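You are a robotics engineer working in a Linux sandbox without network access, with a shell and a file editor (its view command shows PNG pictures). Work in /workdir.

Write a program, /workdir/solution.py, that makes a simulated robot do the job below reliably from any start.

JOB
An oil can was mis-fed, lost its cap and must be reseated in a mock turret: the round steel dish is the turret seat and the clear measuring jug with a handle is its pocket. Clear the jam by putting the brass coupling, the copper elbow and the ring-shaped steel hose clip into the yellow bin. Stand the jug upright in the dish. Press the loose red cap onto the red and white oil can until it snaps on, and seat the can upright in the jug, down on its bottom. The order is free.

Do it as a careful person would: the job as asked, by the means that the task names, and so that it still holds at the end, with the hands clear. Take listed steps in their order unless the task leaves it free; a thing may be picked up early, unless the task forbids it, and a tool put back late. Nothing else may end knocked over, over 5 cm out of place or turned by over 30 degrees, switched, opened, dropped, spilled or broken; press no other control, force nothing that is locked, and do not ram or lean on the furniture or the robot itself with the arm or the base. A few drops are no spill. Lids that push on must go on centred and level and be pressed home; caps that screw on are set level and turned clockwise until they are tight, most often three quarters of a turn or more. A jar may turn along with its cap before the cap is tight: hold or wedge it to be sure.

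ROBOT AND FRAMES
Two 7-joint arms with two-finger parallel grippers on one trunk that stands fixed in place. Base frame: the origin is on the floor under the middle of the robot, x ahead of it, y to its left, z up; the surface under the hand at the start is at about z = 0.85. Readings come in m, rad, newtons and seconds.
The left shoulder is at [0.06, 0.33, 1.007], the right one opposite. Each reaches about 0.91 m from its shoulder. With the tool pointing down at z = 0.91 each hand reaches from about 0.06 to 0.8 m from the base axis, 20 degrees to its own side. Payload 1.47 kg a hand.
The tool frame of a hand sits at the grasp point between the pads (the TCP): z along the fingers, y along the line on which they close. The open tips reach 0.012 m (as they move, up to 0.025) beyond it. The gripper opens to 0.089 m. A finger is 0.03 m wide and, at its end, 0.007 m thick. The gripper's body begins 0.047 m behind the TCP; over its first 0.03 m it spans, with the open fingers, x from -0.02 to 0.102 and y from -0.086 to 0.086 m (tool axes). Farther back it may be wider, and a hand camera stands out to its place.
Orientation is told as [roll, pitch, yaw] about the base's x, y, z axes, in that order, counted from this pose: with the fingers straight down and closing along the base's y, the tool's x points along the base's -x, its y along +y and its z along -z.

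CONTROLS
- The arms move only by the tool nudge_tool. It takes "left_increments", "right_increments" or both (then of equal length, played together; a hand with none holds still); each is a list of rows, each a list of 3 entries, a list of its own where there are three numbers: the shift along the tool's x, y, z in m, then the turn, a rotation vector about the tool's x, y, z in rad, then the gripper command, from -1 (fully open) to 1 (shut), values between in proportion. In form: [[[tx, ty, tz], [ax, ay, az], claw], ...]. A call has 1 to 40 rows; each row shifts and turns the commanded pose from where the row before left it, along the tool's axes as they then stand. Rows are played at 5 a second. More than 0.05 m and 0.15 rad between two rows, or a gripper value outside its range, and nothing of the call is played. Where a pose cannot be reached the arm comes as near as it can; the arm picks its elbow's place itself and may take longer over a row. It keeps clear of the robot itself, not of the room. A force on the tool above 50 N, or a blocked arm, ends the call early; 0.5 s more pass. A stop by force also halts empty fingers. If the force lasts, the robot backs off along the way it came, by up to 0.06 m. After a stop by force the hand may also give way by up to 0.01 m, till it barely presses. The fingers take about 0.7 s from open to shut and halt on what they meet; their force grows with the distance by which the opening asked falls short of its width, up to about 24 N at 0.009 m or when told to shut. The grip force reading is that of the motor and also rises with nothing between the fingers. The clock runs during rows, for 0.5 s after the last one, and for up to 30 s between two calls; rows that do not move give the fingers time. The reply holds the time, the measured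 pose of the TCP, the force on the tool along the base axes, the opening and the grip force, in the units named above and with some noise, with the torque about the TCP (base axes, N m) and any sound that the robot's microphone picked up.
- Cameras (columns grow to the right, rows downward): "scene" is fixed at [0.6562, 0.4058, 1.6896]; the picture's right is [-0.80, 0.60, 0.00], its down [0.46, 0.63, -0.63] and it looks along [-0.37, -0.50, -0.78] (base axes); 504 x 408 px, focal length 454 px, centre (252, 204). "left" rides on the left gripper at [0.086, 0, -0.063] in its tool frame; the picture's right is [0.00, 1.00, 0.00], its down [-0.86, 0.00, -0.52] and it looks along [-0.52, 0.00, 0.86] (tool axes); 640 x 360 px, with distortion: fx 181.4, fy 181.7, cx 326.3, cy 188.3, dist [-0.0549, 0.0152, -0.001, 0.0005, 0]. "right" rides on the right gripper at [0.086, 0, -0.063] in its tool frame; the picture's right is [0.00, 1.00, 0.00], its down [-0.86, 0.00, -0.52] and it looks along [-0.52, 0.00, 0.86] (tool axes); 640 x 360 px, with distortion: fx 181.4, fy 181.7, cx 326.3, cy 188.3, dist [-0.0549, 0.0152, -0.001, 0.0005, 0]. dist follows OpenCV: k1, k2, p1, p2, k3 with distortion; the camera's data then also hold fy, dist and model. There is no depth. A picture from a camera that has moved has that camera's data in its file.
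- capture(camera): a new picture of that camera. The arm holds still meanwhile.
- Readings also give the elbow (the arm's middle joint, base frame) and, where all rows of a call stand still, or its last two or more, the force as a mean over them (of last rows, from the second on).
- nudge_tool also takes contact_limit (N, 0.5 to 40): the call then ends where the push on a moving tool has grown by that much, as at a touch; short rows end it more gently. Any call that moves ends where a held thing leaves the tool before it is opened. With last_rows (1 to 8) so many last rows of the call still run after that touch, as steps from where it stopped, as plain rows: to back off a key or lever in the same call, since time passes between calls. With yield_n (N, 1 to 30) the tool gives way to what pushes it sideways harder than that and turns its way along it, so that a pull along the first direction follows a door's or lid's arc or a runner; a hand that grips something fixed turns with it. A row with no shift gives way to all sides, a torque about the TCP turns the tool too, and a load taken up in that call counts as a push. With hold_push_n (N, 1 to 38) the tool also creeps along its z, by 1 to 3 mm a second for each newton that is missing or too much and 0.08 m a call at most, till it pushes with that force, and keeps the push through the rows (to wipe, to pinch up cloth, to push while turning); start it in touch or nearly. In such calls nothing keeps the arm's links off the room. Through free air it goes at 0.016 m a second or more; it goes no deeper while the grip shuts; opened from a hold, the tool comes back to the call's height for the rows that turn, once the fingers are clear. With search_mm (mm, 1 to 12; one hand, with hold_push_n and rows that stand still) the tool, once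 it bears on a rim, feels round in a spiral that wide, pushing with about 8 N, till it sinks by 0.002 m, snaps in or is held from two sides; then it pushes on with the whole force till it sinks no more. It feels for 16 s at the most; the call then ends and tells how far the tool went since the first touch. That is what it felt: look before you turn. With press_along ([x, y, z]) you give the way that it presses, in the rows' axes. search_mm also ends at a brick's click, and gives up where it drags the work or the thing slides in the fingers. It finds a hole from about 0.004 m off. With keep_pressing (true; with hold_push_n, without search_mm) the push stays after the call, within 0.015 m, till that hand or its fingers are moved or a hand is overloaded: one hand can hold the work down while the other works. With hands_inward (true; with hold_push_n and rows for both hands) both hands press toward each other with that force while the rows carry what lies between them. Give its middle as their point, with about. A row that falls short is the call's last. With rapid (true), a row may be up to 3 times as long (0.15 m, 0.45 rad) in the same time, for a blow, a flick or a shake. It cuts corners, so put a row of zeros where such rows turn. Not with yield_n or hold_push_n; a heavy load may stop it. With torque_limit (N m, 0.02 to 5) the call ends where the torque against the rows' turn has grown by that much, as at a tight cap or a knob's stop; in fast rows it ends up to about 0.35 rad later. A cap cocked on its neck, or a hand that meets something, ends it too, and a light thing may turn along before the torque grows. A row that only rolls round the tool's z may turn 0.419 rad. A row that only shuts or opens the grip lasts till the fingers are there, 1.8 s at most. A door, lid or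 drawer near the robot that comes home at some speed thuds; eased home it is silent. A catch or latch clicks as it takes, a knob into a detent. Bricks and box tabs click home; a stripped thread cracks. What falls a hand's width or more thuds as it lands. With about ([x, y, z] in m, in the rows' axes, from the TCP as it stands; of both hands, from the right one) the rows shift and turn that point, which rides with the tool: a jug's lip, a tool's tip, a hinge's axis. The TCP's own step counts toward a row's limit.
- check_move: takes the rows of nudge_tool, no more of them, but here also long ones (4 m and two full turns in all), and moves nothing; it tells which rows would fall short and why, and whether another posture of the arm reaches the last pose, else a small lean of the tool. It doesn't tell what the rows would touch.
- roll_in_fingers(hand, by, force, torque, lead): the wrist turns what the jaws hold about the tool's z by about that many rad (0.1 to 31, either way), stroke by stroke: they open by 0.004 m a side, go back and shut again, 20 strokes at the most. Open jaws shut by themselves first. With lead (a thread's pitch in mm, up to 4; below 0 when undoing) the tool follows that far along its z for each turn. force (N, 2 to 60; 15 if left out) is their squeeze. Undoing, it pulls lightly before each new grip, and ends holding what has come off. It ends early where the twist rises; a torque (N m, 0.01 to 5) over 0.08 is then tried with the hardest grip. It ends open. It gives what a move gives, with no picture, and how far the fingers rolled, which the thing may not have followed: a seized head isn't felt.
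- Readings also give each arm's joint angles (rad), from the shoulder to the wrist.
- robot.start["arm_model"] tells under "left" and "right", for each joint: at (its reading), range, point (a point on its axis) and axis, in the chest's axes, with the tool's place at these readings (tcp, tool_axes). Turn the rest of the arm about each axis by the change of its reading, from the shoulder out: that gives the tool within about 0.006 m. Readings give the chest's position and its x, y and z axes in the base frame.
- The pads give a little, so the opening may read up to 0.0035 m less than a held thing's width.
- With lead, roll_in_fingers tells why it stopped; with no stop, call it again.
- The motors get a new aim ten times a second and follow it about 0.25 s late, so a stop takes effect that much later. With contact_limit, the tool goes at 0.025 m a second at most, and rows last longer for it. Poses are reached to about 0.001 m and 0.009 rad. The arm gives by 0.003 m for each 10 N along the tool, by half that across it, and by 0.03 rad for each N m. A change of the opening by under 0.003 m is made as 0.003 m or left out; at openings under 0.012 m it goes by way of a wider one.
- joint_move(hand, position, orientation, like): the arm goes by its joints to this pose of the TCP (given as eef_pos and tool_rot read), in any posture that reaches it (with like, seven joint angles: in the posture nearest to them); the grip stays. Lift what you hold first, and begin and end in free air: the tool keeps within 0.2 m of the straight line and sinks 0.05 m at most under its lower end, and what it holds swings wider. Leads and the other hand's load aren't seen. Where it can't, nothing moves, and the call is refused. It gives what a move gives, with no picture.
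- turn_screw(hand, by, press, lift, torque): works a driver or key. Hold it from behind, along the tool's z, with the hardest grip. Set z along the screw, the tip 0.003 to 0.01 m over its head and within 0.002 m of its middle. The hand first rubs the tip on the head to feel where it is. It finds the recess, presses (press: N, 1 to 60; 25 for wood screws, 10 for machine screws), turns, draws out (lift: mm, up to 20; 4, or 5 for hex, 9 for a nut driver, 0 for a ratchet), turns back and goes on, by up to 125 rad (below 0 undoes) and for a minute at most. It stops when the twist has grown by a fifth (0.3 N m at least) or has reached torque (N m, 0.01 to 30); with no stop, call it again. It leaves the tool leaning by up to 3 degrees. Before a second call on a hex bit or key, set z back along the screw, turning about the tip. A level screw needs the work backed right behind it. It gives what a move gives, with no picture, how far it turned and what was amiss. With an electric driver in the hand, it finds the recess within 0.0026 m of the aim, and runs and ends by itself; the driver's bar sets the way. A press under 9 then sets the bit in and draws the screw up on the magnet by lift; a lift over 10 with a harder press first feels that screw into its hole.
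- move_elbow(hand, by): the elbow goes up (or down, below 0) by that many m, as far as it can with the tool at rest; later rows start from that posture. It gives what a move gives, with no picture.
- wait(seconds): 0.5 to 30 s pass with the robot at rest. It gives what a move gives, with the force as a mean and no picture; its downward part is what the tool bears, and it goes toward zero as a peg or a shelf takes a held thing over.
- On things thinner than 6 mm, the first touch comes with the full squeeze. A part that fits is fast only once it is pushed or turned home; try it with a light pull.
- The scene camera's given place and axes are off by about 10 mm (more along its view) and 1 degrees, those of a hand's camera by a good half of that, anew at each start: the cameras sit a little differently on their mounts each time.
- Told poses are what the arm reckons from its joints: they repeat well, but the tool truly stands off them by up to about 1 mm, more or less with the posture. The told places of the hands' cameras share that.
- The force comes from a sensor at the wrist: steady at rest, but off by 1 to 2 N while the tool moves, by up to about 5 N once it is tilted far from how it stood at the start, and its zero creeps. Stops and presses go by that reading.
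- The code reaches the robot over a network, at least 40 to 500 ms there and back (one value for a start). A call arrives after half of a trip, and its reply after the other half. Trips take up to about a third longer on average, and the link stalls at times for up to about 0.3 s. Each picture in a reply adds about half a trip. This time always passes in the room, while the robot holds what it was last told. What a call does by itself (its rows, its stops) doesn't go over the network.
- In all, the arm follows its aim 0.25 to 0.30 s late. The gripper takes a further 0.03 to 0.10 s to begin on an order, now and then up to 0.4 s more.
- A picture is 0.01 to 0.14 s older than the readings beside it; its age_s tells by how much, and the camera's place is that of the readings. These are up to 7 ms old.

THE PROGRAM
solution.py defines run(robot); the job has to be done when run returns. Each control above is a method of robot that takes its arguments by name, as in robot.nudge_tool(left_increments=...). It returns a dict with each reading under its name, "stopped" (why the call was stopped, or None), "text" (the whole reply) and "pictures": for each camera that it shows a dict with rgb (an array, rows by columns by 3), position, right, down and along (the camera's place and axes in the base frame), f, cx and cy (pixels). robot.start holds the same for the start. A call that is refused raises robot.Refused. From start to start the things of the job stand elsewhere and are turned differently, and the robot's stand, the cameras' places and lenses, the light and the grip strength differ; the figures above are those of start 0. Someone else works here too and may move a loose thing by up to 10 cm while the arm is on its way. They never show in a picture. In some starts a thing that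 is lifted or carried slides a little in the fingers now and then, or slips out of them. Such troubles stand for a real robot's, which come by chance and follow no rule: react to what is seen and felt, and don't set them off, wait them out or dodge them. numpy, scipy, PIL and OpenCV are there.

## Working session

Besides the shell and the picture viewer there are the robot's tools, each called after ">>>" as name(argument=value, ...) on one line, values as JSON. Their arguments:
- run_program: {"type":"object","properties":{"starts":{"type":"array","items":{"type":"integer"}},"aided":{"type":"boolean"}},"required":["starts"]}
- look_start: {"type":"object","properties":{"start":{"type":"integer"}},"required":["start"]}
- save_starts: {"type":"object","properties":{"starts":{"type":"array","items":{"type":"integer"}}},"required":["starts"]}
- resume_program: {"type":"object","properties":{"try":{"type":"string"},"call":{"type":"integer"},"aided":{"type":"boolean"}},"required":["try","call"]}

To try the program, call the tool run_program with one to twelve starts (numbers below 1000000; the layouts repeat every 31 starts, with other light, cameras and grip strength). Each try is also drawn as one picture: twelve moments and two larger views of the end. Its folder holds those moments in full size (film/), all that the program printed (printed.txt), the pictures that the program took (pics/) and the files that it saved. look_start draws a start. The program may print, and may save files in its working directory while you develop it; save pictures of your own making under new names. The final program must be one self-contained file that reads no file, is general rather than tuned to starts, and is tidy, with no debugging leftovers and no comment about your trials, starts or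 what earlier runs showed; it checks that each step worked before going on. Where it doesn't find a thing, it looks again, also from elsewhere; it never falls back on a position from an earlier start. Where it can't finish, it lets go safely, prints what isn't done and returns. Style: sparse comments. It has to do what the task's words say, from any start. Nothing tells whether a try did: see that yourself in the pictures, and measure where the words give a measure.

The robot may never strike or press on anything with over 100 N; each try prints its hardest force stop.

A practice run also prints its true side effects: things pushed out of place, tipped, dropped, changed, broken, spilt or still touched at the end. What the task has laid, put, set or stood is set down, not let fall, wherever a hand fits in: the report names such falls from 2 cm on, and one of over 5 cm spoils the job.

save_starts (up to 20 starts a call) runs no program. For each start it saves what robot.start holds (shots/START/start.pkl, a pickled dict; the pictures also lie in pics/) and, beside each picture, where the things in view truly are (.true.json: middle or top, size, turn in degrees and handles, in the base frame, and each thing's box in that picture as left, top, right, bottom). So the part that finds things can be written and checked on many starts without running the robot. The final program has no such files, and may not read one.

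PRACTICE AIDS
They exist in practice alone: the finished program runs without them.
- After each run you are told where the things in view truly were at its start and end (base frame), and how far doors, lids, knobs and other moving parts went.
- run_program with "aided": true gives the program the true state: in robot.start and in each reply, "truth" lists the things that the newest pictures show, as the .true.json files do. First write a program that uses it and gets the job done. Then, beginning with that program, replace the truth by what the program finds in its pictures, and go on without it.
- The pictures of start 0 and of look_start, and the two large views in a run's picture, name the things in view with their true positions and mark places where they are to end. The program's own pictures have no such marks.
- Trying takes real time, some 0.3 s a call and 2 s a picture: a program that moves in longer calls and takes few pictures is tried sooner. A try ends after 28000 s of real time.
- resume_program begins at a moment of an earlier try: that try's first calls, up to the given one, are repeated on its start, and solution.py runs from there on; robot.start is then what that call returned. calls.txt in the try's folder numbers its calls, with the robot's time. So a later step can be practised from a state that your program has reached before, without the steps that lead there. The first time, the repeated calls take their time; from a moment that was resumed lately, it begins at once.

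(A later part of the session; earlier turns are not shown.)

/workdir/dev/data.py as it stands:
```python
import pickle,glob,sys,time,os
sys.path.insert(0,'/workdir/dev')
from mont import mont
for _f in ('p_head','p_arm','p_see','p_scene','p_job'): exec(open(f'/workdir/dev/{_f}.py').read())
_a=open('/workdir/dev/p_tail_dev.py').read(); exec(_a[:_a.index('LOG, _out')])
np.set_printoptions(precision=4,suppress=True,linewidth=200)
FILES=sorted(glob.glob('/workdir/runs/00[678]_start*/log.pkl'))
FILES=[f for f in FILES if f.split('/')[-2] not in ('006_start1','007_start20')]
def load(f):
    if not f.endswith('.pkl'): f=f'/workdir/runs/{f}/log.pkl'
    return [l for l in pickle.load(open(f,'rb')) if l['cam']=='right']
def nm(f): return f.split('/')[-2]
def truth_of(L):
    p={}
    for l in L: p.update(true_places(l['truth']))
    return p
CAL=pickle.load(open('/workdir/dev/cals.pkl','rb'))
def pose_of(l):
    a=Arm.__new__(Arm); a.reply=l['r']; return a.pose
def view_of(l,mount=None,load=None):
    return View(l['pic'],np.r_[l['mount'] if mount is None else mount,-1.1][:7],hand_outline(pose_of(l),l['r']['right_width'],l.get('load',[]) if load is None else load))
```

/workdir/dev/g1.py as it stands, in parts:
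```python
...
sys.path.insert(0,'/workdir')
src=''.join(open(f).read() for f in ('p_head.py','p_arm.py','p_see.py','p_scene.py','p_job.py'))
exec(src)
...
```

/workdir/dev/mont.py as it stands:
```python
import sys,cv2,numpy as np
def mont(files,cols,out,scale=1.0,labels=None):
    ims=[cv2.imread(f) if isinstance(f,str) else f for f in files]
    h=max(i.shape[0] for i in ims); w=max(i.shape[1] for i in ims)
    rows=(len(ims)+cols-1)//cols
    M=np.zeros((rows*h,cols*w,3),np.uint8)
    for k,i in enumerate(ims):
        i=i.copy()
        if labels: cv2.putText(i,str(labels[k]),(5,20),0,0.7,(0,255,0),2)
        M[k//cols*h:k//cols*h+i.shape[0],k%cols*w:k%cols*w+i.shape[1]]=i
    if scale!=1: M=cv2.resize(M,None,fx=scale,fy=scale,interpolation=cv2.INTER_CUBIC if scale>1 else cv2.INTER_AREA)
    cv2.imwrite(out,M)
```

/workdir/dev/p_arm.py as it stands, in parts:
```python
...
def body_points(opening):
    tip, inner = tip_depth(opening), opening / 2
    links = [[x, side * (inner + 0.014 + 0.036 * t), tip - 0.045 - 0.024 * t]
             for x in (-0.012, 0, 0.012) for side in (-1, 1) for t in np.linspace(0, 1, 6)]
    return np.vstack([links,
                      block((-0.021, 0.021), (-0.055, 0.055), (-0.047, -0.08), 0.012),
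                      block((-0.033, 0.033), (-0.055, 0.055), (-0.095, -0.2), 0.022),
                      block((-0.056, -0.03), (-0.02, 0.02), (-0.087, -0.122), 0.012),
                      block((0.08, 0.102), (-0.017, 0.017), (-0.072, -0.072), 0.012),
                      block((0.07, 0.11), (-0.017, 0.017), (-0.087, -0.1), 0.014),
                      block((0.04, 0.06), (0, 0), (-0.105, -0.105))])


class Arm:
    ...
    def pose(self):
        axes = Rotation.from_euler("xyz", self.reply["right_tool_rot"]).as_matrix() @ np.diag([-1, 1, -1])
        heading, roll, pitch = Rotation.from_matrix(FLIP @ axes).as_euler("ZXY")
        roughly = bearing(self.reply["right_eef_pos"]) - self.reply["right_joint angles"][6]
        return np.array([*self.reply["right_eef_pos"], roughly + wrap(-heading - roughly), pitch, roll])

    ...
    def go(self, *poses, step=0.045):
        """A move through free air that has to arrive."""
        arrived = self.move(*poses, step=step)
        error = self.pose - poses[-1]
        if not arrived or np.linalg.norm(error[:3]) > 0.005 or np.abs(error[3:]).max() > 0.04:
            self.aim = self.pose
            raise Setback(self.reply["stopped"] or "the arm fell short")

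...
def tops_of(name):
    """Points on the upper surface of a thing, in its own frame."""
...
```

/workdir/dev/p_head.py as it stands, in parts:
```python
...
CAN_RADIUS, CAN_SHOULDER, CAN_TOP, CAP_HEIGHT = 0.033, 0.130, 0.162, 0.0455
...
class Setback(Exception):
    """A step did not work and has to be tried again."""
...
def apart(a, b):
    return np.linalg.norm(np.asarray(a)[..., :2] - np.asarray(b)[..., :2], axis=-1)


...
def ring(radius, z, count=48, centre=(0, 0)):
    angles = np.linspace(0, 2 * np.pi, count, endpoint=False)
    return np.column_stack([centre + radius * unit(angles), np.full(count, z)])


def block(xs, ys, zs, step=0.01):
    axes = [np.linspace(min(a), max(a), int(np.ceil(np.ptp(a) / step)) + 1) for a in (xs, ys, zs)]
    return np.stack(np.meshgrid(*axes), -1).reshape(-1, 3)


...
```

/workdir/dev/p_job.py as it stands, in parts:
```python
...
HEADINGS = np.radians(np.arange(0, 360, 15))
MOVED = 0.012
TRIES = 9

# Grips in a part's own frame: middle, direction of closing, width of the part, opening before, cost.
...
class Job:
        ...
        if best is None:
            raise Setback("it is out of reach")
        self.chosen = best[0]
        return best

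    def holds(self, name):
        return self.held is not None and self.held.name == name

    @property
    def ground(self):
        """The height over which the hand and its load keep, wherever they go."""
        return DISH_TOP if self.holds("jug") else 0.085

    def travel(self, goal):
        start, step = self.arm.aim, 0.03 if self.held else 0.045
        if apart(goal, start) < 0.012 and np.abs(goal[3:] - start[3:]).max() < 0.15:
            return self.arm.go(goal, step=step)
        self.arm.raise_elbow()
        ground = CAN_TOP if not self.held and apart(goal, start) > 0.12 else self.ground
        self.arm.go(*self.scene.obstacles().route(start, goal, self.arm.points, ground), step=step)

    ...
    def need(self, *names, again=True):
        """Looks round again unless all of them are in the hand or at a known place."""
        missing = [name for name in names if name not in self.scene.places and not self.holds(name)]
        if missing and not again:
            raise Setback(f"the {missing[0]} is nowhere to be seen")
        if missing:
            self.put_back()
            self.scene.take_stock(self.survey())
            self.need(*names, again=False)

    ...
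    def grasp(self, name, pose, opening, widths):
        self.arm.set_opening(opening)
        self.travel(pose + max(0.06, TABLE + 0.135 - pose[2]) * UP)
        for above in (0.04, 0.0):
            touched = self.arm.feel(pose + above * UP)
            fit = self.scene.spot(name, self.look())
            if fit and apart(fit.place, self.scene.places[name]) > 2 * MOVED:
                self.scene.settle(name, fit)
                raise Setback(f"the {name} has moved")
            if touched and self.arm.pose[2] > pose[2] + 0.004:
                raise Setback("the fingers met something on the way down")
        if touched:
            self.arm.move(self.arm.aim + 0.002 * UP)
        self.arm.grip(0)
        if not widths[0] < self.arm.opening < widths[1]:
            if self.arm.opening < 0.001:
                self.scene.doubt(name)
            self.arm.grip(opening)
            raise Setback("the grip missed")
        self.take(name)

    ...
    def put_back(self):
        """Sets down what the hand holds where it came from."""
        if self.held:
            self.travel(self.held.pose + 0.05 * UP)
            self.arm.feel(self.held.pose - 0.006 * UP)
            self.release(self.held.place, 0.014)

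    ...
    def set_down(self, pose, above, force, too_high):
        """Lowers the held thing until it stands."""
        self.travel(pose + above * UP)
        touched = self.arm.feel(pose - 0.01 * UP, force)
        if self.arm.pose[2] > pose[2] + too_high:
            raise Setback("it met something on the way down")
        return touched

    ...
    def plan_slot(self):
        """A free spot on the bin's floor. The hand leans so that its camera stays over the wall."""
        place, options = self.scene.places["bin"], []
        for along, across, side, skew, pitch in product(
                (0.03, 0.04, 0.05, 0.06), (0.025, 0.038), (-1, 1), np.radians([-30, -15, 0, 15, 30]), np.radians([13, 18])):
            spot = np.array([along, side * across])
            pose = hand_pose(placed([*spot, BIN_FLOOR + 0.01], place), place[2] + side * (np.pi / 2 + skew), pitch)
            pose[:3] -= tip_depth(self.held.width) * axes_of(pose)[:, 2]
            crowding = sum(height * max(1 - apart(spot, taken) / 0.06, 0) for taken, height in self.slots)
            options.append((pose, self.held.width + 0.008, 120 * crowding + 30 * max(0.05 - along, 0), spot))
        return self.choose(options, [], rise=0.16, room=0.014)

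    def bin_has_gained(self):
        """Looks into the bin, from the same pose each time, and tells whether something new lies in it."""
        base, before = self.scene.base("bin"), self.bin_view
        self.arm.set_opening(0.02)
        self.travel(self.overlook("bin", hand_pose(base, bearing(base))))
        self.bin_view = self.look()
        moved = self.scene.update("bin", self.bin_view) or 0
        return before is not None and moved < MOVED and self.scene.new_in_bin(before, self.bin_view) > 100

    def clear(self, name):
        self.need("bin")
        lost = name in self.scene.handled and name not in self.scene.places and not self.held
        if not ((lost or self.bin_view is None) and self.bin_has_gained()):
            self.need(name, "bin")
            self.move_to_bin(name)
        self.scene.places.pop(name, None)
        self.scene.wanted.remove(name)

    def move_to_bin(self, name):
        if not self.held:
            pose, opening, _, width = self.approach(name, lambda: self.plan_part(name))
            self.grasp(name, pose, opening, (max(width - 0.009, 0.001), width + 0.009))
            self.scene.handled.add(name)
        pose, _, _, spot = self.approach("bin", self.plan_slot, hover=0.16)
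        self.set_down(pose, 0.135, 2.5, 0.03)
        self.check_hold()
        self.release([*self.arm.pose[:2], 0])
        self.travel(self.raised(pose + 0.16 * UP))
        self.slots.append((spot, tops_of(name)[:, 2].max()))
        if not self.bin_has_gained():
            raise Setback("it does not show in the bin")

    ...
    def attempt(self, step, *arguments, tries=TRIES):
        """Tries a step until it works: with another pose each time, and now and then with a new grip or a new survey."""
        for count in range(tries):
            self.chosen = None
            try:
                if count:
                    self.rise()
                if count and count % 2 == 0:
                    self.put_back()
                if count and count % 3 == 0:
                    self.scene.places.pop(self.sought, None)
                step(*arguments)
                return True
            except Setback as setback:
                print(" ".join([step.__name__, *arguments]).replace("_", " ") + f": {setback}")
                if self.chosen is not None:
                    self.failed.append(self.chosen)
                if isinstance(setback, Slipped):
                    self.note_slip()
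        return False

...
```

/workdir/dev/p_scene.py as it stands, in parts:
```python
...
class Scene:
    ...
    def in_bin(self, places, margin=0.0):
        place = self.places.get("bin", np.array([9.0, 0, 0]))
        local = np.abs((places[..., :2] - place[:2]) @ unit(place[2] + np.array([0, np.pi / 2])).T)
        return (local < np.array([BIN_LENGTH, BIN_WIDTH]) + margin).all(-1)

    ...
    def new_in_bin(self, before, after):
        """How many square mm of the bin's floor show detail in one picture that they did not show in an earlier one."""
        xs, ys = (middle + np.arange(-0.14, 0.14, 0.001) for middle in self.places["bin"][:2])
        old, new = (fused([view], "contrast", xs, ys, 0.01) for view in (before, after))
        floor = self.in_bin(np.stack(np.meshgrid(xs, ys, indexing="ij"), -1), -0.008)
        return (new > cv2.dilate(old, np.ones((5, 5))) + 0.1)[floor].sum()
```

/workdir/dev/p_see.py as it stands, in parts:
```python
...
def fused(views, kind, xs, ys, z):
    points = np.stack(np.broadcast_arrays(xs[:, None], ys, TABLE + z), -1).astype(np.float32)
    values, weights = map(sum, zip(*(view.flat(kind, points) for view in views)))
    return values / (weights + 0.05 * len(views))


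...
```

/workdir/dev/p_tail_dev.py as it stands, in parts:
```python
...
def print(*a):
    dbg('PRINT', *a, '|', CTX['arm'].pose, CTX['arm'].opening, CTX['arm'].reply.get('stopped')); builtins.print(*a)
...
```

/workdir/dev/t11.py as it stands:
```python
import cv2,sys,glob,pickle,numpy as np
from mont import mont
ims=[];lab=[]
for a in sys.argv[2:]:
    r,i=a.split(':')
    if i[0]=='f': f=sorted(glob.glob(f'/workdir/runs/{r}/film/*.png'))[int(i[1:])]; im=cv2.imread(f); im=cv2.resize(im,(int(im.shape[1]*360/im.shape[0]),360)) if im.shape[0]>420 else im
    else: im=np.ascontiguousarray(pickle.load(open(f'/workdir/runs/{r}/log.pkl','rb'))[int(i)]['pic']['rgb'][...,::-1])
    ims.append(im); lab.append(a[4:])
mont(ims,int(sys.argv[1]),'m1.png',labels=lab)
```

```bash
cd /workdir/dev; python3 - <<'E'
from data import *
L=load('019_start35')
for i in range(9,19):
    r=L[i]['r']; print(i,np.array(r['right_elbow']),pose_of(L[i]),np.array(r['right_joint angles']),[t['centre'] for t in L[i]['truth'] if t['name']=='parts bin'], r.get('stopped'))
# lowest elbows in ordinary runs
out=[]
for f in sorted(glob.glob('/workdir/runs/01[35]_start*/log.pkl')):
    L=load(f); e=min(((l['r']['right_elbow'][2],i) for i,l in enumerate(L))); out.append((e,nm(f),L[e[1]]['r']['right_elbow'],pose_of(L[e[1]])))
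for o in sorted(out,key=lambda o:o[0])[:8]: print(o)
E
ls ../runs/019_start35/film; python3 t11.py 3 019_start35:f2 019_start35:f3 019_start35:f4
```

```text
9 [-0.017 -0.415  1.282] [ 0.3845 -0.475   1.1548 -0.4186 -0.     -0.002 ] [ 0.552 -0.522 -0.661  1.852 -0.316  1.709  0.332] [[0.419, -0.49, 0.912], [0.609, -0.66, 0.912]] None
10 [-0.03   -0.513   1.2239] [ 0.4888 -0.3096  0.9827  0.5289  0.834  -0.0034] [ 0.881 -0.822 -1.103  2.759 -0.719  0.206 -0.171] [[0.419, -0.49, 0.912], [0.609, -0.66, 0.912]] None
11 [ 0.118 -0.491  1.251] [ 0.5667 -0.2612  0.9158  0.6146  0.832   0.    ] [ 1.611 -0.567 -1.7    2.56  -0.602 -0.105 -0.286] [[0.419, -0.49, 0.912], [0.609, -0.66, 0.912]] None
12 [ 0.1281 -0.486   1.251 ] [ 0.5728 -0.2606  0.912   0.6182  0.8452 -0.0199] [ 1.672 -0.552 -1.759  2.548 -0.597 -0.147 -0.302] [[0.422, -0.489, 0.912], [0.609, -0.66, 0.912]] stopped in row 5 (right hand): the arm was blocked (forearm on something outside); the commanded pose is now the measured one
13 [-0.0271 -0.5381  1.201 ] [ 0.4936 -0.3189  0.9829  0.6105  0.836   0.008 ] [ 0.956 -0.915 -1.189  2.707 -0.681  0.305 -0.321] [[0.422, -0.489, 0.912], [0.609, -0.66, 0.912]] None
14 [ 0.1209 -0.46    1.2679] [ 0.5672 -0.2606  0.9161  0.525   0.834   0.0094] [ 1.635 -0.454 -1.695  2.595 -0.48  -0.192 -0.248] [[0.422, -0.489, 0.912], [0.609, -0.66, 0.912]] None
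15 [ 0.1291 -0.456   1.2678] [ 0.5727 -0.2613  0.9134  0.5271  0.845  -0.0093] [ 1.7   -0.442 -1.759  2.585 -0.469 -0.227 -0.269] [[0.426, -0.489, 0.912], [0.609, -0.66, 0.912]] stopped in row 4 (right hand): the arm was blocked (forearm on something outside); the commanded pose is now the measured one
16 [ 0.2151 -0.55    1.1329] [ 0.5917 -0.3287  0.9822  1.8295  0.635   0.0081] [ 1.99  -1.126 -1.567  1.504 -0.494  1.543 -1.466] [[0.426, -0.489, 0.912], [0.609, -0.66, 0.912]] None
17 [ 0.22   -0.412   1.2442] [ 0.5763 -0.2672  0.9172  1.9199  0.632   0.0073] [ 2.491 -0.501 -2.489  1.705  0.297  1.292 -2.059] [[0.426, -0.489, 0.912], [0.609, -0.66, 0.912]] None
18 [ 0.231  -0.4221  1.2331] [ 0.576  -0.2673  0.877   1.9199  0.632   0.0073] [ 2.484 -0.564 -2.478  1.749  0.262  1.203 -2.075] [[0.426, -0.489, 0.912], [0.609, -0.66, 0.912]] None
((1.084, 28), '013_start58', [-0.1889, -0.187, 1.084], array([ 0.2037, -0.1717,  0.9826,  0.7786, -0.005 ,  0.002 ]))
((1.109, 17), '013_start37', [0.2799, -0.157, 1.109], array([ 0.3402, -0.5187,  1.045 , -3.0746,  0.222 ,  0.    ]))
((1.1239, 25), '013_start56', [0.032, -0.0582, 1.1239], array([ 0.4254,  0.0555,  1.0257, -0.9118, -0.003 ,  0.063 ]))
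((1.139, 20), '013_start35', [0.0061, -0.0691, 1.139], array([ 0.3975, -0.2361,  0.892 ,  1.2686,  0.004 ,  0.    ]))
((1.146, 11), '015_start107', [0.2958, -0.212, 1.146], array([ 0.7686, -0.3804,  0.8807, -1.1349,  0.625 , -0.0032]))
((1.1469, 70), '013_start76', [0.2879, -0.1999, 1.1469], array([ 0.6182, -0.4852,  1.0455, -1.5761,  0.229 ,  0.0019]))
((1.1558, 12), '015_start89', [0.0049, -0.5811, 1.1558], array([ 0.4156, -0.4573,  1.046 ,  1.3113,  0.225 ,  0.0029]))
((1.1591, 14), '013_start36', [-0.04, -0.5662, 1.1591], array([ 0.3431, -0.3952,  0.9814,  1.3106,  0.    ,  0.002 ]))
00_0s.png
01_20s.png
02_48s.png
03_75s.png
04_94s.png
05_121s.png
06_146s.png
07_172s.png
08_203s.png
09_246s.png
10_290s.png
11_338s.png
```

View /workdir/dev/m1.png

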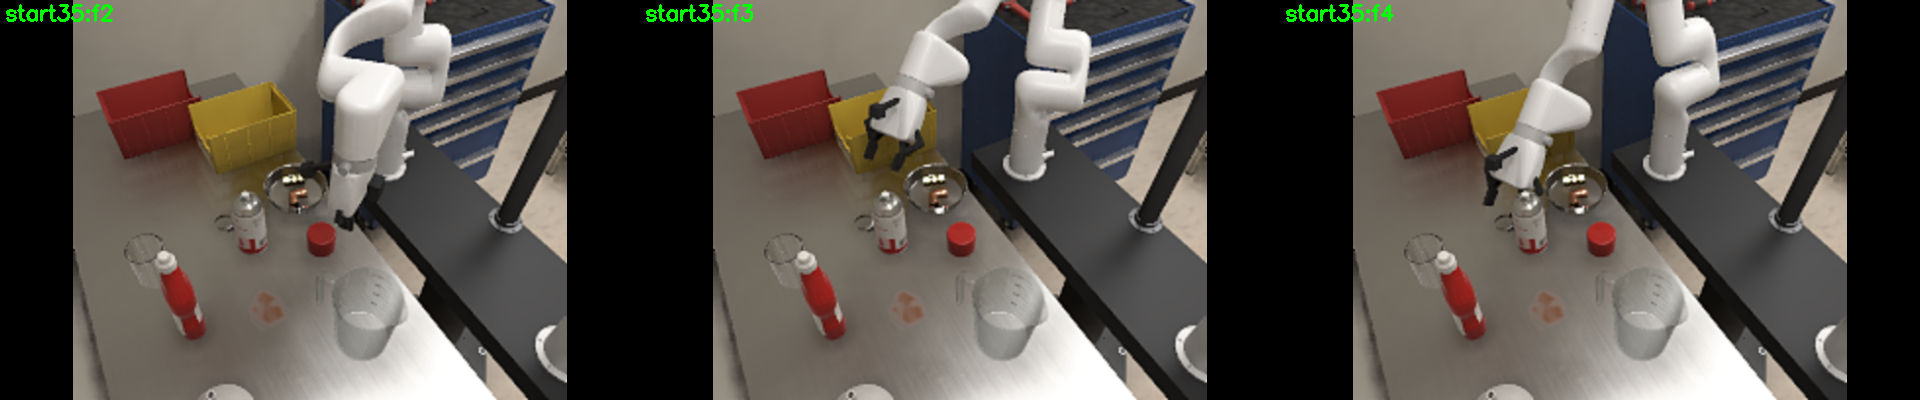

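```bash
cd /workdir/dev; cat > edit.py <<'E'
def sub(f,pairs):
    s=open(f).read()
    for a,b in pairs:
        assert s.count(a)==1,(f,a,s.count(a))
        s=s.replace(a,b)
    open(f,'w').write(s)
E
python3 - <<'E'
from edit import sub
sub('p_arm.py',[('''                      block((0.04, 0.06), (0, 0), (-0.105, -0.105))])''','''                      block((0.04, 0.06), (0, 0), (-0.105, -0.105)),
                      ring(0.076, -0.2, 24), ring(0.11, -0.215, 36)])''')])
sub('p_job.py',[
('''    @property
    def ground(self):
        """The height over which the hand and its load keep, wherever they go."""
''','''    def missing(self, *names):
        return [name for name in names if name not in self.scene.places and not self.holds(name)]

    @property
    def ground(self):
        """The height over which the hand and its load keep, wherever they go."""
        if self.missing("bin", "jug", "cap" if self.scene.capped else "can"):
            return TALLEST
'''),
('''        ground = CAN_TOP if not self.held and apart(goal, start) > 0.12 else self.ground
''','''        ground = max(self.ground, CAN_TOP if not self.held and apart(goal, start) > 0.12 else 0)
'''),
('''        missing = [name for name in names if name not in self.scene.places and not self.holds(name)]
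        if missing and not''','''        missing = self.missing(*names)
        if missing and not'''),
('''MOVED = 0.012
''','''MOVED = 0.012
TALLEST = 0.18
'''),
('''            if touched and self.arm.pose[2] > pose[2] + 0.004:
                raise Setback("the fingers met something on the way down")
''','''            if self.arm.pose[2] > pose[2] + 0.004 + (0 if touched else above):
                raise Setback("the fingers did not get all the way down")
'''),
('''                (0.03, 0.04, 0.05, 0.06), (0.025''','''                (0, 0.03, 0.04, 0.05, 0.06), (0.025'''),
('''120 * crowding + 30 * max(0.05 - along, 0), spot))''','''120 * crowding + np.interp(along, (0, 0.03, 0.05), (2.5, 0.6, 0)), spot))'''),
('''        self.slots.append((spot, tops_of(name)[:, 2].max()))
''',''),
('''        self.set_down(pose, 0.135, 2.5, 0.03)
''','''        self.slots.append((spot, tops_of(self.scene.forms[name])[:, 2].max()))
        self.set_down(pose, 0.135, 2.5, 0.03)
'''),
('''self.bin_view) > 100''','''self.bin_view) > 600'''),
('''        lost = name in self.scene.handled and name not in self.scene.places and not self.held
''','''        lost = name in self.scene.handled and self.missing(name)
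'''),
('''                if count and count % 2 == 0:
                    self.put_back()
''','''                if count and (count % 2 == 0 or count % 3 == 0):
                    self.put_back()
'''),
])
sub('p_job.py',[('''            options.append((pose, self.held.width + 0.008, 120 * crowding + np.interp(along, (0, 0.03, 0.05), (2.5, 0.6, 0)), spot))
''','''            cost = 120 * crowding + np.interp(along, (0, 0.03, 0.05), (2.5, 0.6, 0))
            options.append((pose, self.held.width + 0.008, cost, spot))
''')])
E
cat > s13.py <<'E'
from data import *
ims=[];lab=[]
for f in sorted(glob.glob(f'/workdir/runs/01[79]_start*/log.pkl')):
    L=load(f); B=[l for l in L if l['tag'].startswith('binlook') or (l['tag']==' bin' and not len(l['load']))]
    V=[view_of(l) for l in B]; s=Scene(); s.places['bin']=truth_of(L[:8])['bin']
    n=[int(s.new_in_bin(a,b)) for a,b in zip(V,V[1:])]; print(nm(f),n)
    for k,x in enumerate(n):
        if 100<x<600:
            xs, ys = (middle + np.arange(-0.14, 0.14, 0.001) for middle in s.places["bin"][:2])
            old, new = (fused([view], "contrast", xs, ys, 0.01) for view in V[k:k+2])
            floor = s.in_bin(np.stack(np.meshgrid(xs, ys, indexing="ij"), -1), -0.008)
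            m=(new > cv2.dilate(old, np.ones((5, 5))) + 0.1)&floor
            ims+=[cv2.cvtColor((a*255).astype(np.uint8),cv2.COLOR_GRAY2BGR) for a in (old,new,m)]; lab+=[nm(f),'',x]
mont(ims[:12],3,'m1.png',labels=lab)
E
python3 s13.py
```

```text
017_start0 [5846, 5369, 89]
017_start1 [5355, 4324, 51, 171]
017_start2 [4404, 5387, 33]
017_start3 [4273, 4890, 24, 35]
017_start4 [3980, 4687, 167, 154]
017_start5 [4775, 3092, 9, 22]
019_start32 [1975, 1722, 2196]
019_start34 [41, 1644, 2888, 12, 1391]
019_start35 [3202, 2810, 2084]
019_start36 [34, 1338, 2919]
019_start37 [1966, 2534, 469]
019_start41 [163, 3035, 179]
019_start50 [190, 3029, 2043]
019_start52 [10, 1818, 2491, 1960]
```

View /workdir/dev/m1.png

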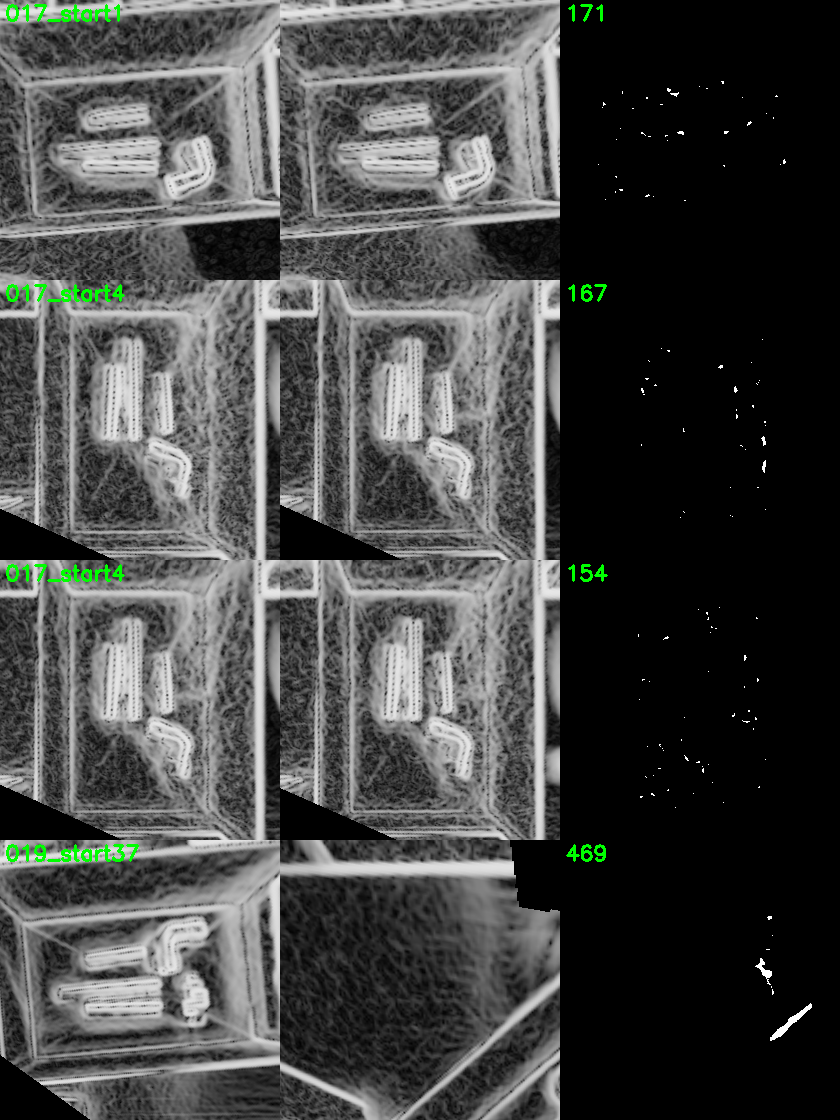

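```bash
cd /workdir/dev; cat mk.sh; wc -l p_*.py; cat p_head.py p_arm.py
```

```text
cd /workdir/dev
cat p_head.py p_arm.py p_see.py p_scene.py p_job.py $@ > ../solution.py
python -m py_compile ../solution.py; rm -rf ../__pycache__
    67 p_aid.py
   237 p_arm.py
   221 p_arm_v1.py
    70 p_head.py
   506 p_job.py
   266 p_job_v1.py
   482 p_job_v2.py
   498 p_job_v3.py
   143 p_scene.py
   113 p_scene_v2.py
   125 p_scene_v3.py
   263 p_see.py
   172 p_see_v1.py
   251 p_see_v3.py
    11 p_tail_aid.py
    78 p_tail_dev.py
    75 p_tail_edge.py
    71 p_tail_edge2.py
    49 p_tail_edge3.py
     7 p_tail_pinch.py
  3705 total
"""Clear a jammed mock turret, stand the jug in the dish, cap the oil can and seat it in the jug.

The right arm does the work and its camera does the looking. Things are found by fitting their
known shapes to the pictures; a place is (x, y, turn), a hand pose is (x, y, z, heading, pitch, roll).
"""
from copy import copy
from itertools import product
from types import SimpleNamespace

import cv2
import numpy as np
from scipy import fft
from scipy.ndimage import gaussian_filter, map_coordinates
from scipy.optimize import least_squares
from scipy.spatial import cKDTree
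from scipy.spatial.transform import Rotation

TABLE = 0.85
DISH_FLOOR, DISH_TOP, DISH_RIM, DISH_BASE = 0.014, 0.042, 0.0745, 0.062
JUG_FLOOR, JUG_TOP, JUG_RIM, JUG_BASE = 0.004, 0.145, 0.0595, 0.0495
CAN_RADIUS, CAN_SHOULDER, CAN_TOP, CAP_HEIGHT = 0.033, 0.130, 0.162, 0.0455
BIN_LENGTH, BIN_WIDTH, BIN_TOP, BIN_FRONT, BIN_FLOOR = 0.1165, 0.074, 0.125, 0.062, 0.003
FULL_OPENING = 0.0888
UP = np.array([0, 0, 1.0, 0, 0, 0])


class Setback(Exception):
    """A step did not work and has to be tried again."""


class Slipped(Setback):
    """The hand has lost what it held."""


def wrap(angle):
    return (angle + np.pi) % (2 * np.pi) - np.pi


def unit(angle):
    return np.stack([np.cos(angle), np.sin(angle)], -1)


def apart(a, b):
    return np.linalg.norm(np.asarray(a)[..., :2] - np.asarray(b)[..., :2], axis=-1)


def turned(points, angle):
    c, s = np.cos(angle), np.sin(angle)
    return np.asarray(points, float) @ np.array([[c, s, 0], [-s, c, 0], [0, 0, 1]])


def placed(points, place, lift=0.0):
    return turned(points, place[2]) + [place[0], place[1], TABLE + lift]


def ring(radius, z, count=48, centre=(0, 0)):
    angles = np.linspace(0, 2 * np.pi, count, endpoint=False)
    return np.column_stack([centre + radius * unit(angles), np.full(count, z)])


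def block(xs, ys, zs, step=0.01):
    axes = [np.linspace(min(a), max(a), int(np.ceil(np.ptp(a) / step)) + 1) for a in (xs, ys, zs)]
    return np.stack(np.meshgrid(*axes), -1).reshape(-1, 3)


def disc(radius, z, step=0.006):
    inside = block((-radius, radius), (-radius, radius), (z, z), step)
    inside = inside[np.hypot(inside[:, 0], inside[:, 1]) < radius]
    return np.vstack([inside, ring(radius, z, int(1500 * radius))])


# ---------------------------------------------------------------- the arm

SHOULDER = np.array([0.06, -0.33, 1.007])
CAMERA = np.array([0.086, 0, -0.063])
FLIP = np.diag([1.0, -1.0, -1.0])


def axes_of(pose):
    """Tool axes. The heading is the side that the camera is on; a pitch above 0 raises it."""
    return (Rotation.from_euler("z", pose[3]).as_matrix() @ FLIP
            @ Rotation.from_euler("XY", [pose[5], pose[4]]).as_matrix())


def bearing(point):
    return np.arctan2(point[1] - SHOULDER[1], point[0] - SHOULDER[0])


def hand_pose(point, heading, pitch=0.0, roll=0.0):
    """The heading is unwrapped into the range of the last joint."""
    return np.array([*point, bearing(point) + wrap(heading - bearing(point)), pitch, roll])


def within_reach(pose):
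    fingers = axes_of(pose)[:, 2]
    wrist = pose[:3] - 0.247 * fingers - SHOULDER
    along = wrist @ fingers
    across = np.linalg.norm(wrist - along * fingers) - 0.076
    return np.hypot(along, across) < 0.632 and np.hypot(*wrist[:2]) > 0.15


def tip_depth(opening):
    """How far the fingertips reach beyond the TCP."""
    return np.sqrt(0.055 ** 2 - (opening / 2 - 0.009) ** 2) - 0.0304


def finger_points(opening):
    tip, inner = tip_depth(opening), opening / 2
    finger = np.vstack([block((-0.015, 0.015), (inner, inner + 0.007), (tip, tip - 0.012), 0.005),
                        block((-0.016, 0.016), (inner, inner + 0.013), (tip - 0.012, tip - 0.045), 0.008)])
    return np.vstack([finger, finger * [1, -1, 1]])


def body_points(opening):
    tip, inner = tip_depth(opening), opening / 2
    links = [[x, side * (inner + 0.014 + 0.036 * t), tip - 0.045 - 0.024 * t]
             for x in (-0.012, 0, 0.012) for side in (-1, 1) for t in np.linspace(0, 1, 6)]
    return np.vstack([links,
                      block((-0.021, 0.021), (-0.055, 0.055), (-0.047, -0.08), 0.012),
                      block((-0.033, 0.033), (-0.055, 0.055), (-0.095, -0.2), 0.022),
                      block((-0.056, -0.03), (-0.02, 0.02), (-0.087, -0.122), 0.012),
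                      block((0.08, 0.102), (-0.017, 0.017), (-0.072, -0.072), 0.012),
                      block((0.07, 0.11), (-0.017, 0.017), (-0.087, -0.1), 0.014),
                      block((0.04, 0.06), (0, 0), (-0.105, -0.105)),
                      ring(0.076, -0.2, 24), ring(0.11, -0.215, 36)])


class Arm:
    def __init__(self, robot):
        self.robot, self.reply, self.heard = robot, robot.start, ""
        self.claw, self.load = -1.0, np.zeros((0, 3))
        self.aim = self.pose

    @property
    def pose(self):
        axes = Rotation.from_euler("xyz", self.reply["right_tool_rot"]).as_matrix() @ np.diag([-1, 1, -1])
        heading, roll, pitch = Rotation.from_matrix(FLIP @ axes).as_euler("ZXY")
        roughly = bearing(self.reply["right_eef_pos"]) - self.reply["right_joint angles"][6]
        return np.array([*self.reply["right_eef_pos"], roughly + wrap(-heading - roughly), pitch, roll])

    @property
    def opening(self):
        return self.reply["right_width"]

    @property
    def push(self):
        return self.reply["right_force"][2]

    @property
    def points(self):
        """The hand and its load, in the tool frame."""
        opening = max(self.opening, FULL_OPENING * (1 - self.claw) / 2)
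        return np.vstack([finger_points(opening), body_points(opening), self.load])

    def call(self, control, **arguments):
        try:
            return getattr(self.robot, control)(**arguments)
        except self.robot.Refused as refusal:
            raise Setback(f"{control} was refused: {refusal}") from refusal

    def play(self, rows, **options):
        self.reply = self.call("nudge_tool", right_increments=rows, **options)
        self.heard += str(self.reply.get("heard", ""))
        if "left the tool" in (self.reply["stopped"] or ""):
            self.aim = self.pose
            raise Slipped("it slipped out of the fingers")
        return not self.reply["stopped"]

    def move(self, *poses, step=0.045, **options):
        """Goes through the poses in straight lines. False if the arm was stopped on the way."""
        rows, last = [], self.aim
        for pose in poses:
            turn = np.abs(pose[3:] - last[3:]).sum()
            count = int(max(np.linalg.norm(pose[:3] - last[:3]) / step, turn / min(0.145, 4 * step))) + 1
            for following in np.linspace(last, pose, count + 1)[1:]:
                axes = axes_of(last)
                rows.append([((following[:3] - last[:3]) @ axes).tolist(),
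                             Rotation.from_matrix(axes.T @ axes_of(following)).as_rotvec().tolist(), self.claw])
                last = following
        self.aim = np.array(last)
        for first in range(0, len(rows), 40):
            if not self.play(rows[first:first + 40], **options):
                self.aim = self.pose
                return False
        return True

    def go(self, *poses, step=0.045):
        """A move through free air that has to arrive."""
        arrived = self.move(*poses, step=step)
        error = self.pose - poses[-1]
        if not arrived or np.linalg.norm(error[:3]) > 0.005 or np.abs(error[3:]).max() > 0.04:
            self.aim = self.pose
            raise Setback(self.reply["stopped"] or "the arm fell short")

    def feel(self, pose, force=3.0, step=0.005):
        """A slow move that ends at a touch. True if it touched."""
        return not self.move(pose, step=step, contact_limit=force)

    def set_opening(self, opening):
        self.claw = float(np.clip(1 - 2 * opening / FULL_OPENING, -1, 1))

    def grip(self, opening):
        self.set_opening(opening)
        self.play([[[0, 0, 0], [0, 0, 0], self.claw]] * 3)

    def weigh(self):
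        self.reply = self.call("wait", seconds=0.5)
        return -self.push

    def raise_elbow(self, least=TABLE + 0.3):
        if self.reply["right_elbow"][2] < least:
            self.reply = self.call("move_elbow", hand="right", by=0.15)

    def park_left(self):
        position = np.array(self.reply["left_eef_pos"])
        shift = (np.array([0.3, 0.48, max(position[2], 1.25)]) - position) * [-1, 1, -1]
        count = int(np.linalg.norm(shift) / 0.045) + 1
        self.reply = self.call("nudge_tool", left_increments=[[(shift / count).tolist(), [0, 0, 0], -1]] * count)


# ---------------------------------------------------------------- keeping clear

def extruded(section, xs):
    return np.array([[x, y, z] for x in np.linspace(*xs, 14) for y, z in section])


def hexagon(xs):
    angles = np.radians(np.arange(0, 360, 20))
    radii = 0.0135 / np.cos(angles % (np.pi / 3) - np.pi / 6)
    return extruded(radii[:, None] * unit(angles) + [0, 0.0135], xs)


def pipe(xs):
    return extruded(ring(0.012, 0, 18, (0, 0.0125))[:, :2], xs)


def tops_of(name):
    """Points on the upper surface of a thing, in its own frame."""
    length, width = BIN_LENGTH, BIN_WIDTH
    return np.vstack({
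        "bin": lambda: [block((-length, length), (side * width, side * (width - 0.004)), [BIN_TOP], 0.004)
                        for side in (-1, 1)]
        + [block((-length, 0.02 - length), (-width, width), [BIN_TOP], 0.005),
           block((length - 0.004, length), (-width, width), [BIN_FRONT], 0.004)],
        "dish": lambda: [ring(DISH_BASE + t * (DISH_RIM - DISH_BASE), DISH_FLOOR + t * (DISH_TOP - DISH_FLOOR), 120)
                         for t in np.linspace(0, 1, 5)],
        "jug": lambda: [ring(JUG_RIM, JUG_TOP, 90), block((0.06, 0.102), (-0.012, 0.012), [JUG_TOP], 0.006),
                        block((-0.072, -0.06), (-0.015, 0.015), [JUG_TOP], 0.006)],
        "can": lambda: [disc(CAN_RADIUS, CAN_SHOULDER + 0.005), disc(0.017, CAN_TOP)],
        "cap": lambda: [disc(CAN_RADIUS, CAP_HEIGHT)],
        "bottle": lambda: [disc(0.045, 0.17), disc(0.028, 0.225)],
        "beaker": lambda: [disc(0.04, 0.1)],
        "clip": lambda: [ring(0.0205, 0.012), block((0.02, 0.029), (-0.014, 0.014), [0.012], 0.004)],
        "standing clip": lambda: [block((-0.021, 0.027), (-0.006, 0.006), [0.04], 0.004)],
        "coupling": lambda: [hexagon([-0.026, 0.026])],
        "standing coupling": lambda: [disc(0.0155, 0.052)],
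        "elbow": lambda: [pipe([-0.008, 0.0365]), pipe([-0.008, 0.0365])[:, [1, 0, 2]]],
    }[name]())


class Obstacles:
    """Columns that stand on the table, given by their top points."""

    def __init__(self, tops):
        self.tops = tops
        columns = [tops - [0, 0, drop] for drop in np.arange(0, 0.24, 0.004)]
        self.tree = cKDTree(np.vstack([c[c[:, 2] > TABLE] for c in columns]))

    def gap(self, pose, points, enough):
        """Least distance from points of the tool frame, as a share of what is enough."""
        distances = self.tree.query(points @ axes_of(pose).T + pose[:3], distance_upper_bound=enough)[0]
        return min(distances.min() / enough, 1.0)

    def safe_heights(self, poses, points, ground, margin=0.02):
        """The least height of the TCP at each pose that keeps the points over everything and over the ground."""
        cell, corner = 0.005, np.array([-0.2, -1.3])
        heights = np.full((300, 440), TABLE + ground, np.float32)
        np.maximum.at(heights, tuple(((self.tops[:, :2] - corner) / cell).astype(int).T), self.tops[:, 2])
        size = 2 * int(margin / cell) + 1
        heights = cv2.dilate(heights, cv2.getStructuringElement(cv2.MORPH_ELLIPSE, (size, size)))
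        least = []
        for pose in poses:
            offsets = points @ axes_of(pose).T
            cells = ((offsets[:, :2] + pose[:2] - corner) / cell).astype(int)
            least.append((heights[tuple(cells.T)] - offsets[:, 2]).max() + 0.025)
        return np.array(least)

    def route(self, start, goal, points, ground):
        """A low path over everything: straight up, across, straight down."""
        best, best_cost = None, np.inf
        way = goal[:2] - start[:2]
        aside = np.array([-way[1], way[0]]) / (np.linalg.norm(way) + 1e-9)
        share = np.linspace(0, 1, int(max(np.linalg.norm(way) / 0.025, abs(goal[3] - start[3]) / 0.13)) + 2)
        for margin, bend in product((0.035, 0.02, 0.01), (0, -0.05, 0.05, -0.1, 0.1, -0.15, 0.15)):
            if 10 * (0.035 - margin) + abs(bend) + 2 * min(start[2], goal[2]) > best_cost:
                continue
            path = start + share[:, None] * (goal - start)
            path[:, :2] += bend * np.sin(np.pi * share)[:, None] * aside
            least = self.safe_heights(path, points, ground, margin)
            steps = np.abs(np.arange(len(path))[:, None] - np.arange(len(path)))
            path[:, 2] = np.maximum(path[:, 2], (least - 0.03 * np.maximum(steps - 1, 0)).max(1))
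            cost = (path[:, 2].max() + path[:, 2].mean() + 10 * (0.035 - margin) + abs(bend)
                    + sum(not within_reach(pose) for pose in path))
            if cost < best_cost:
                best, best_cost = path, cost
        return [*best, goal]
```

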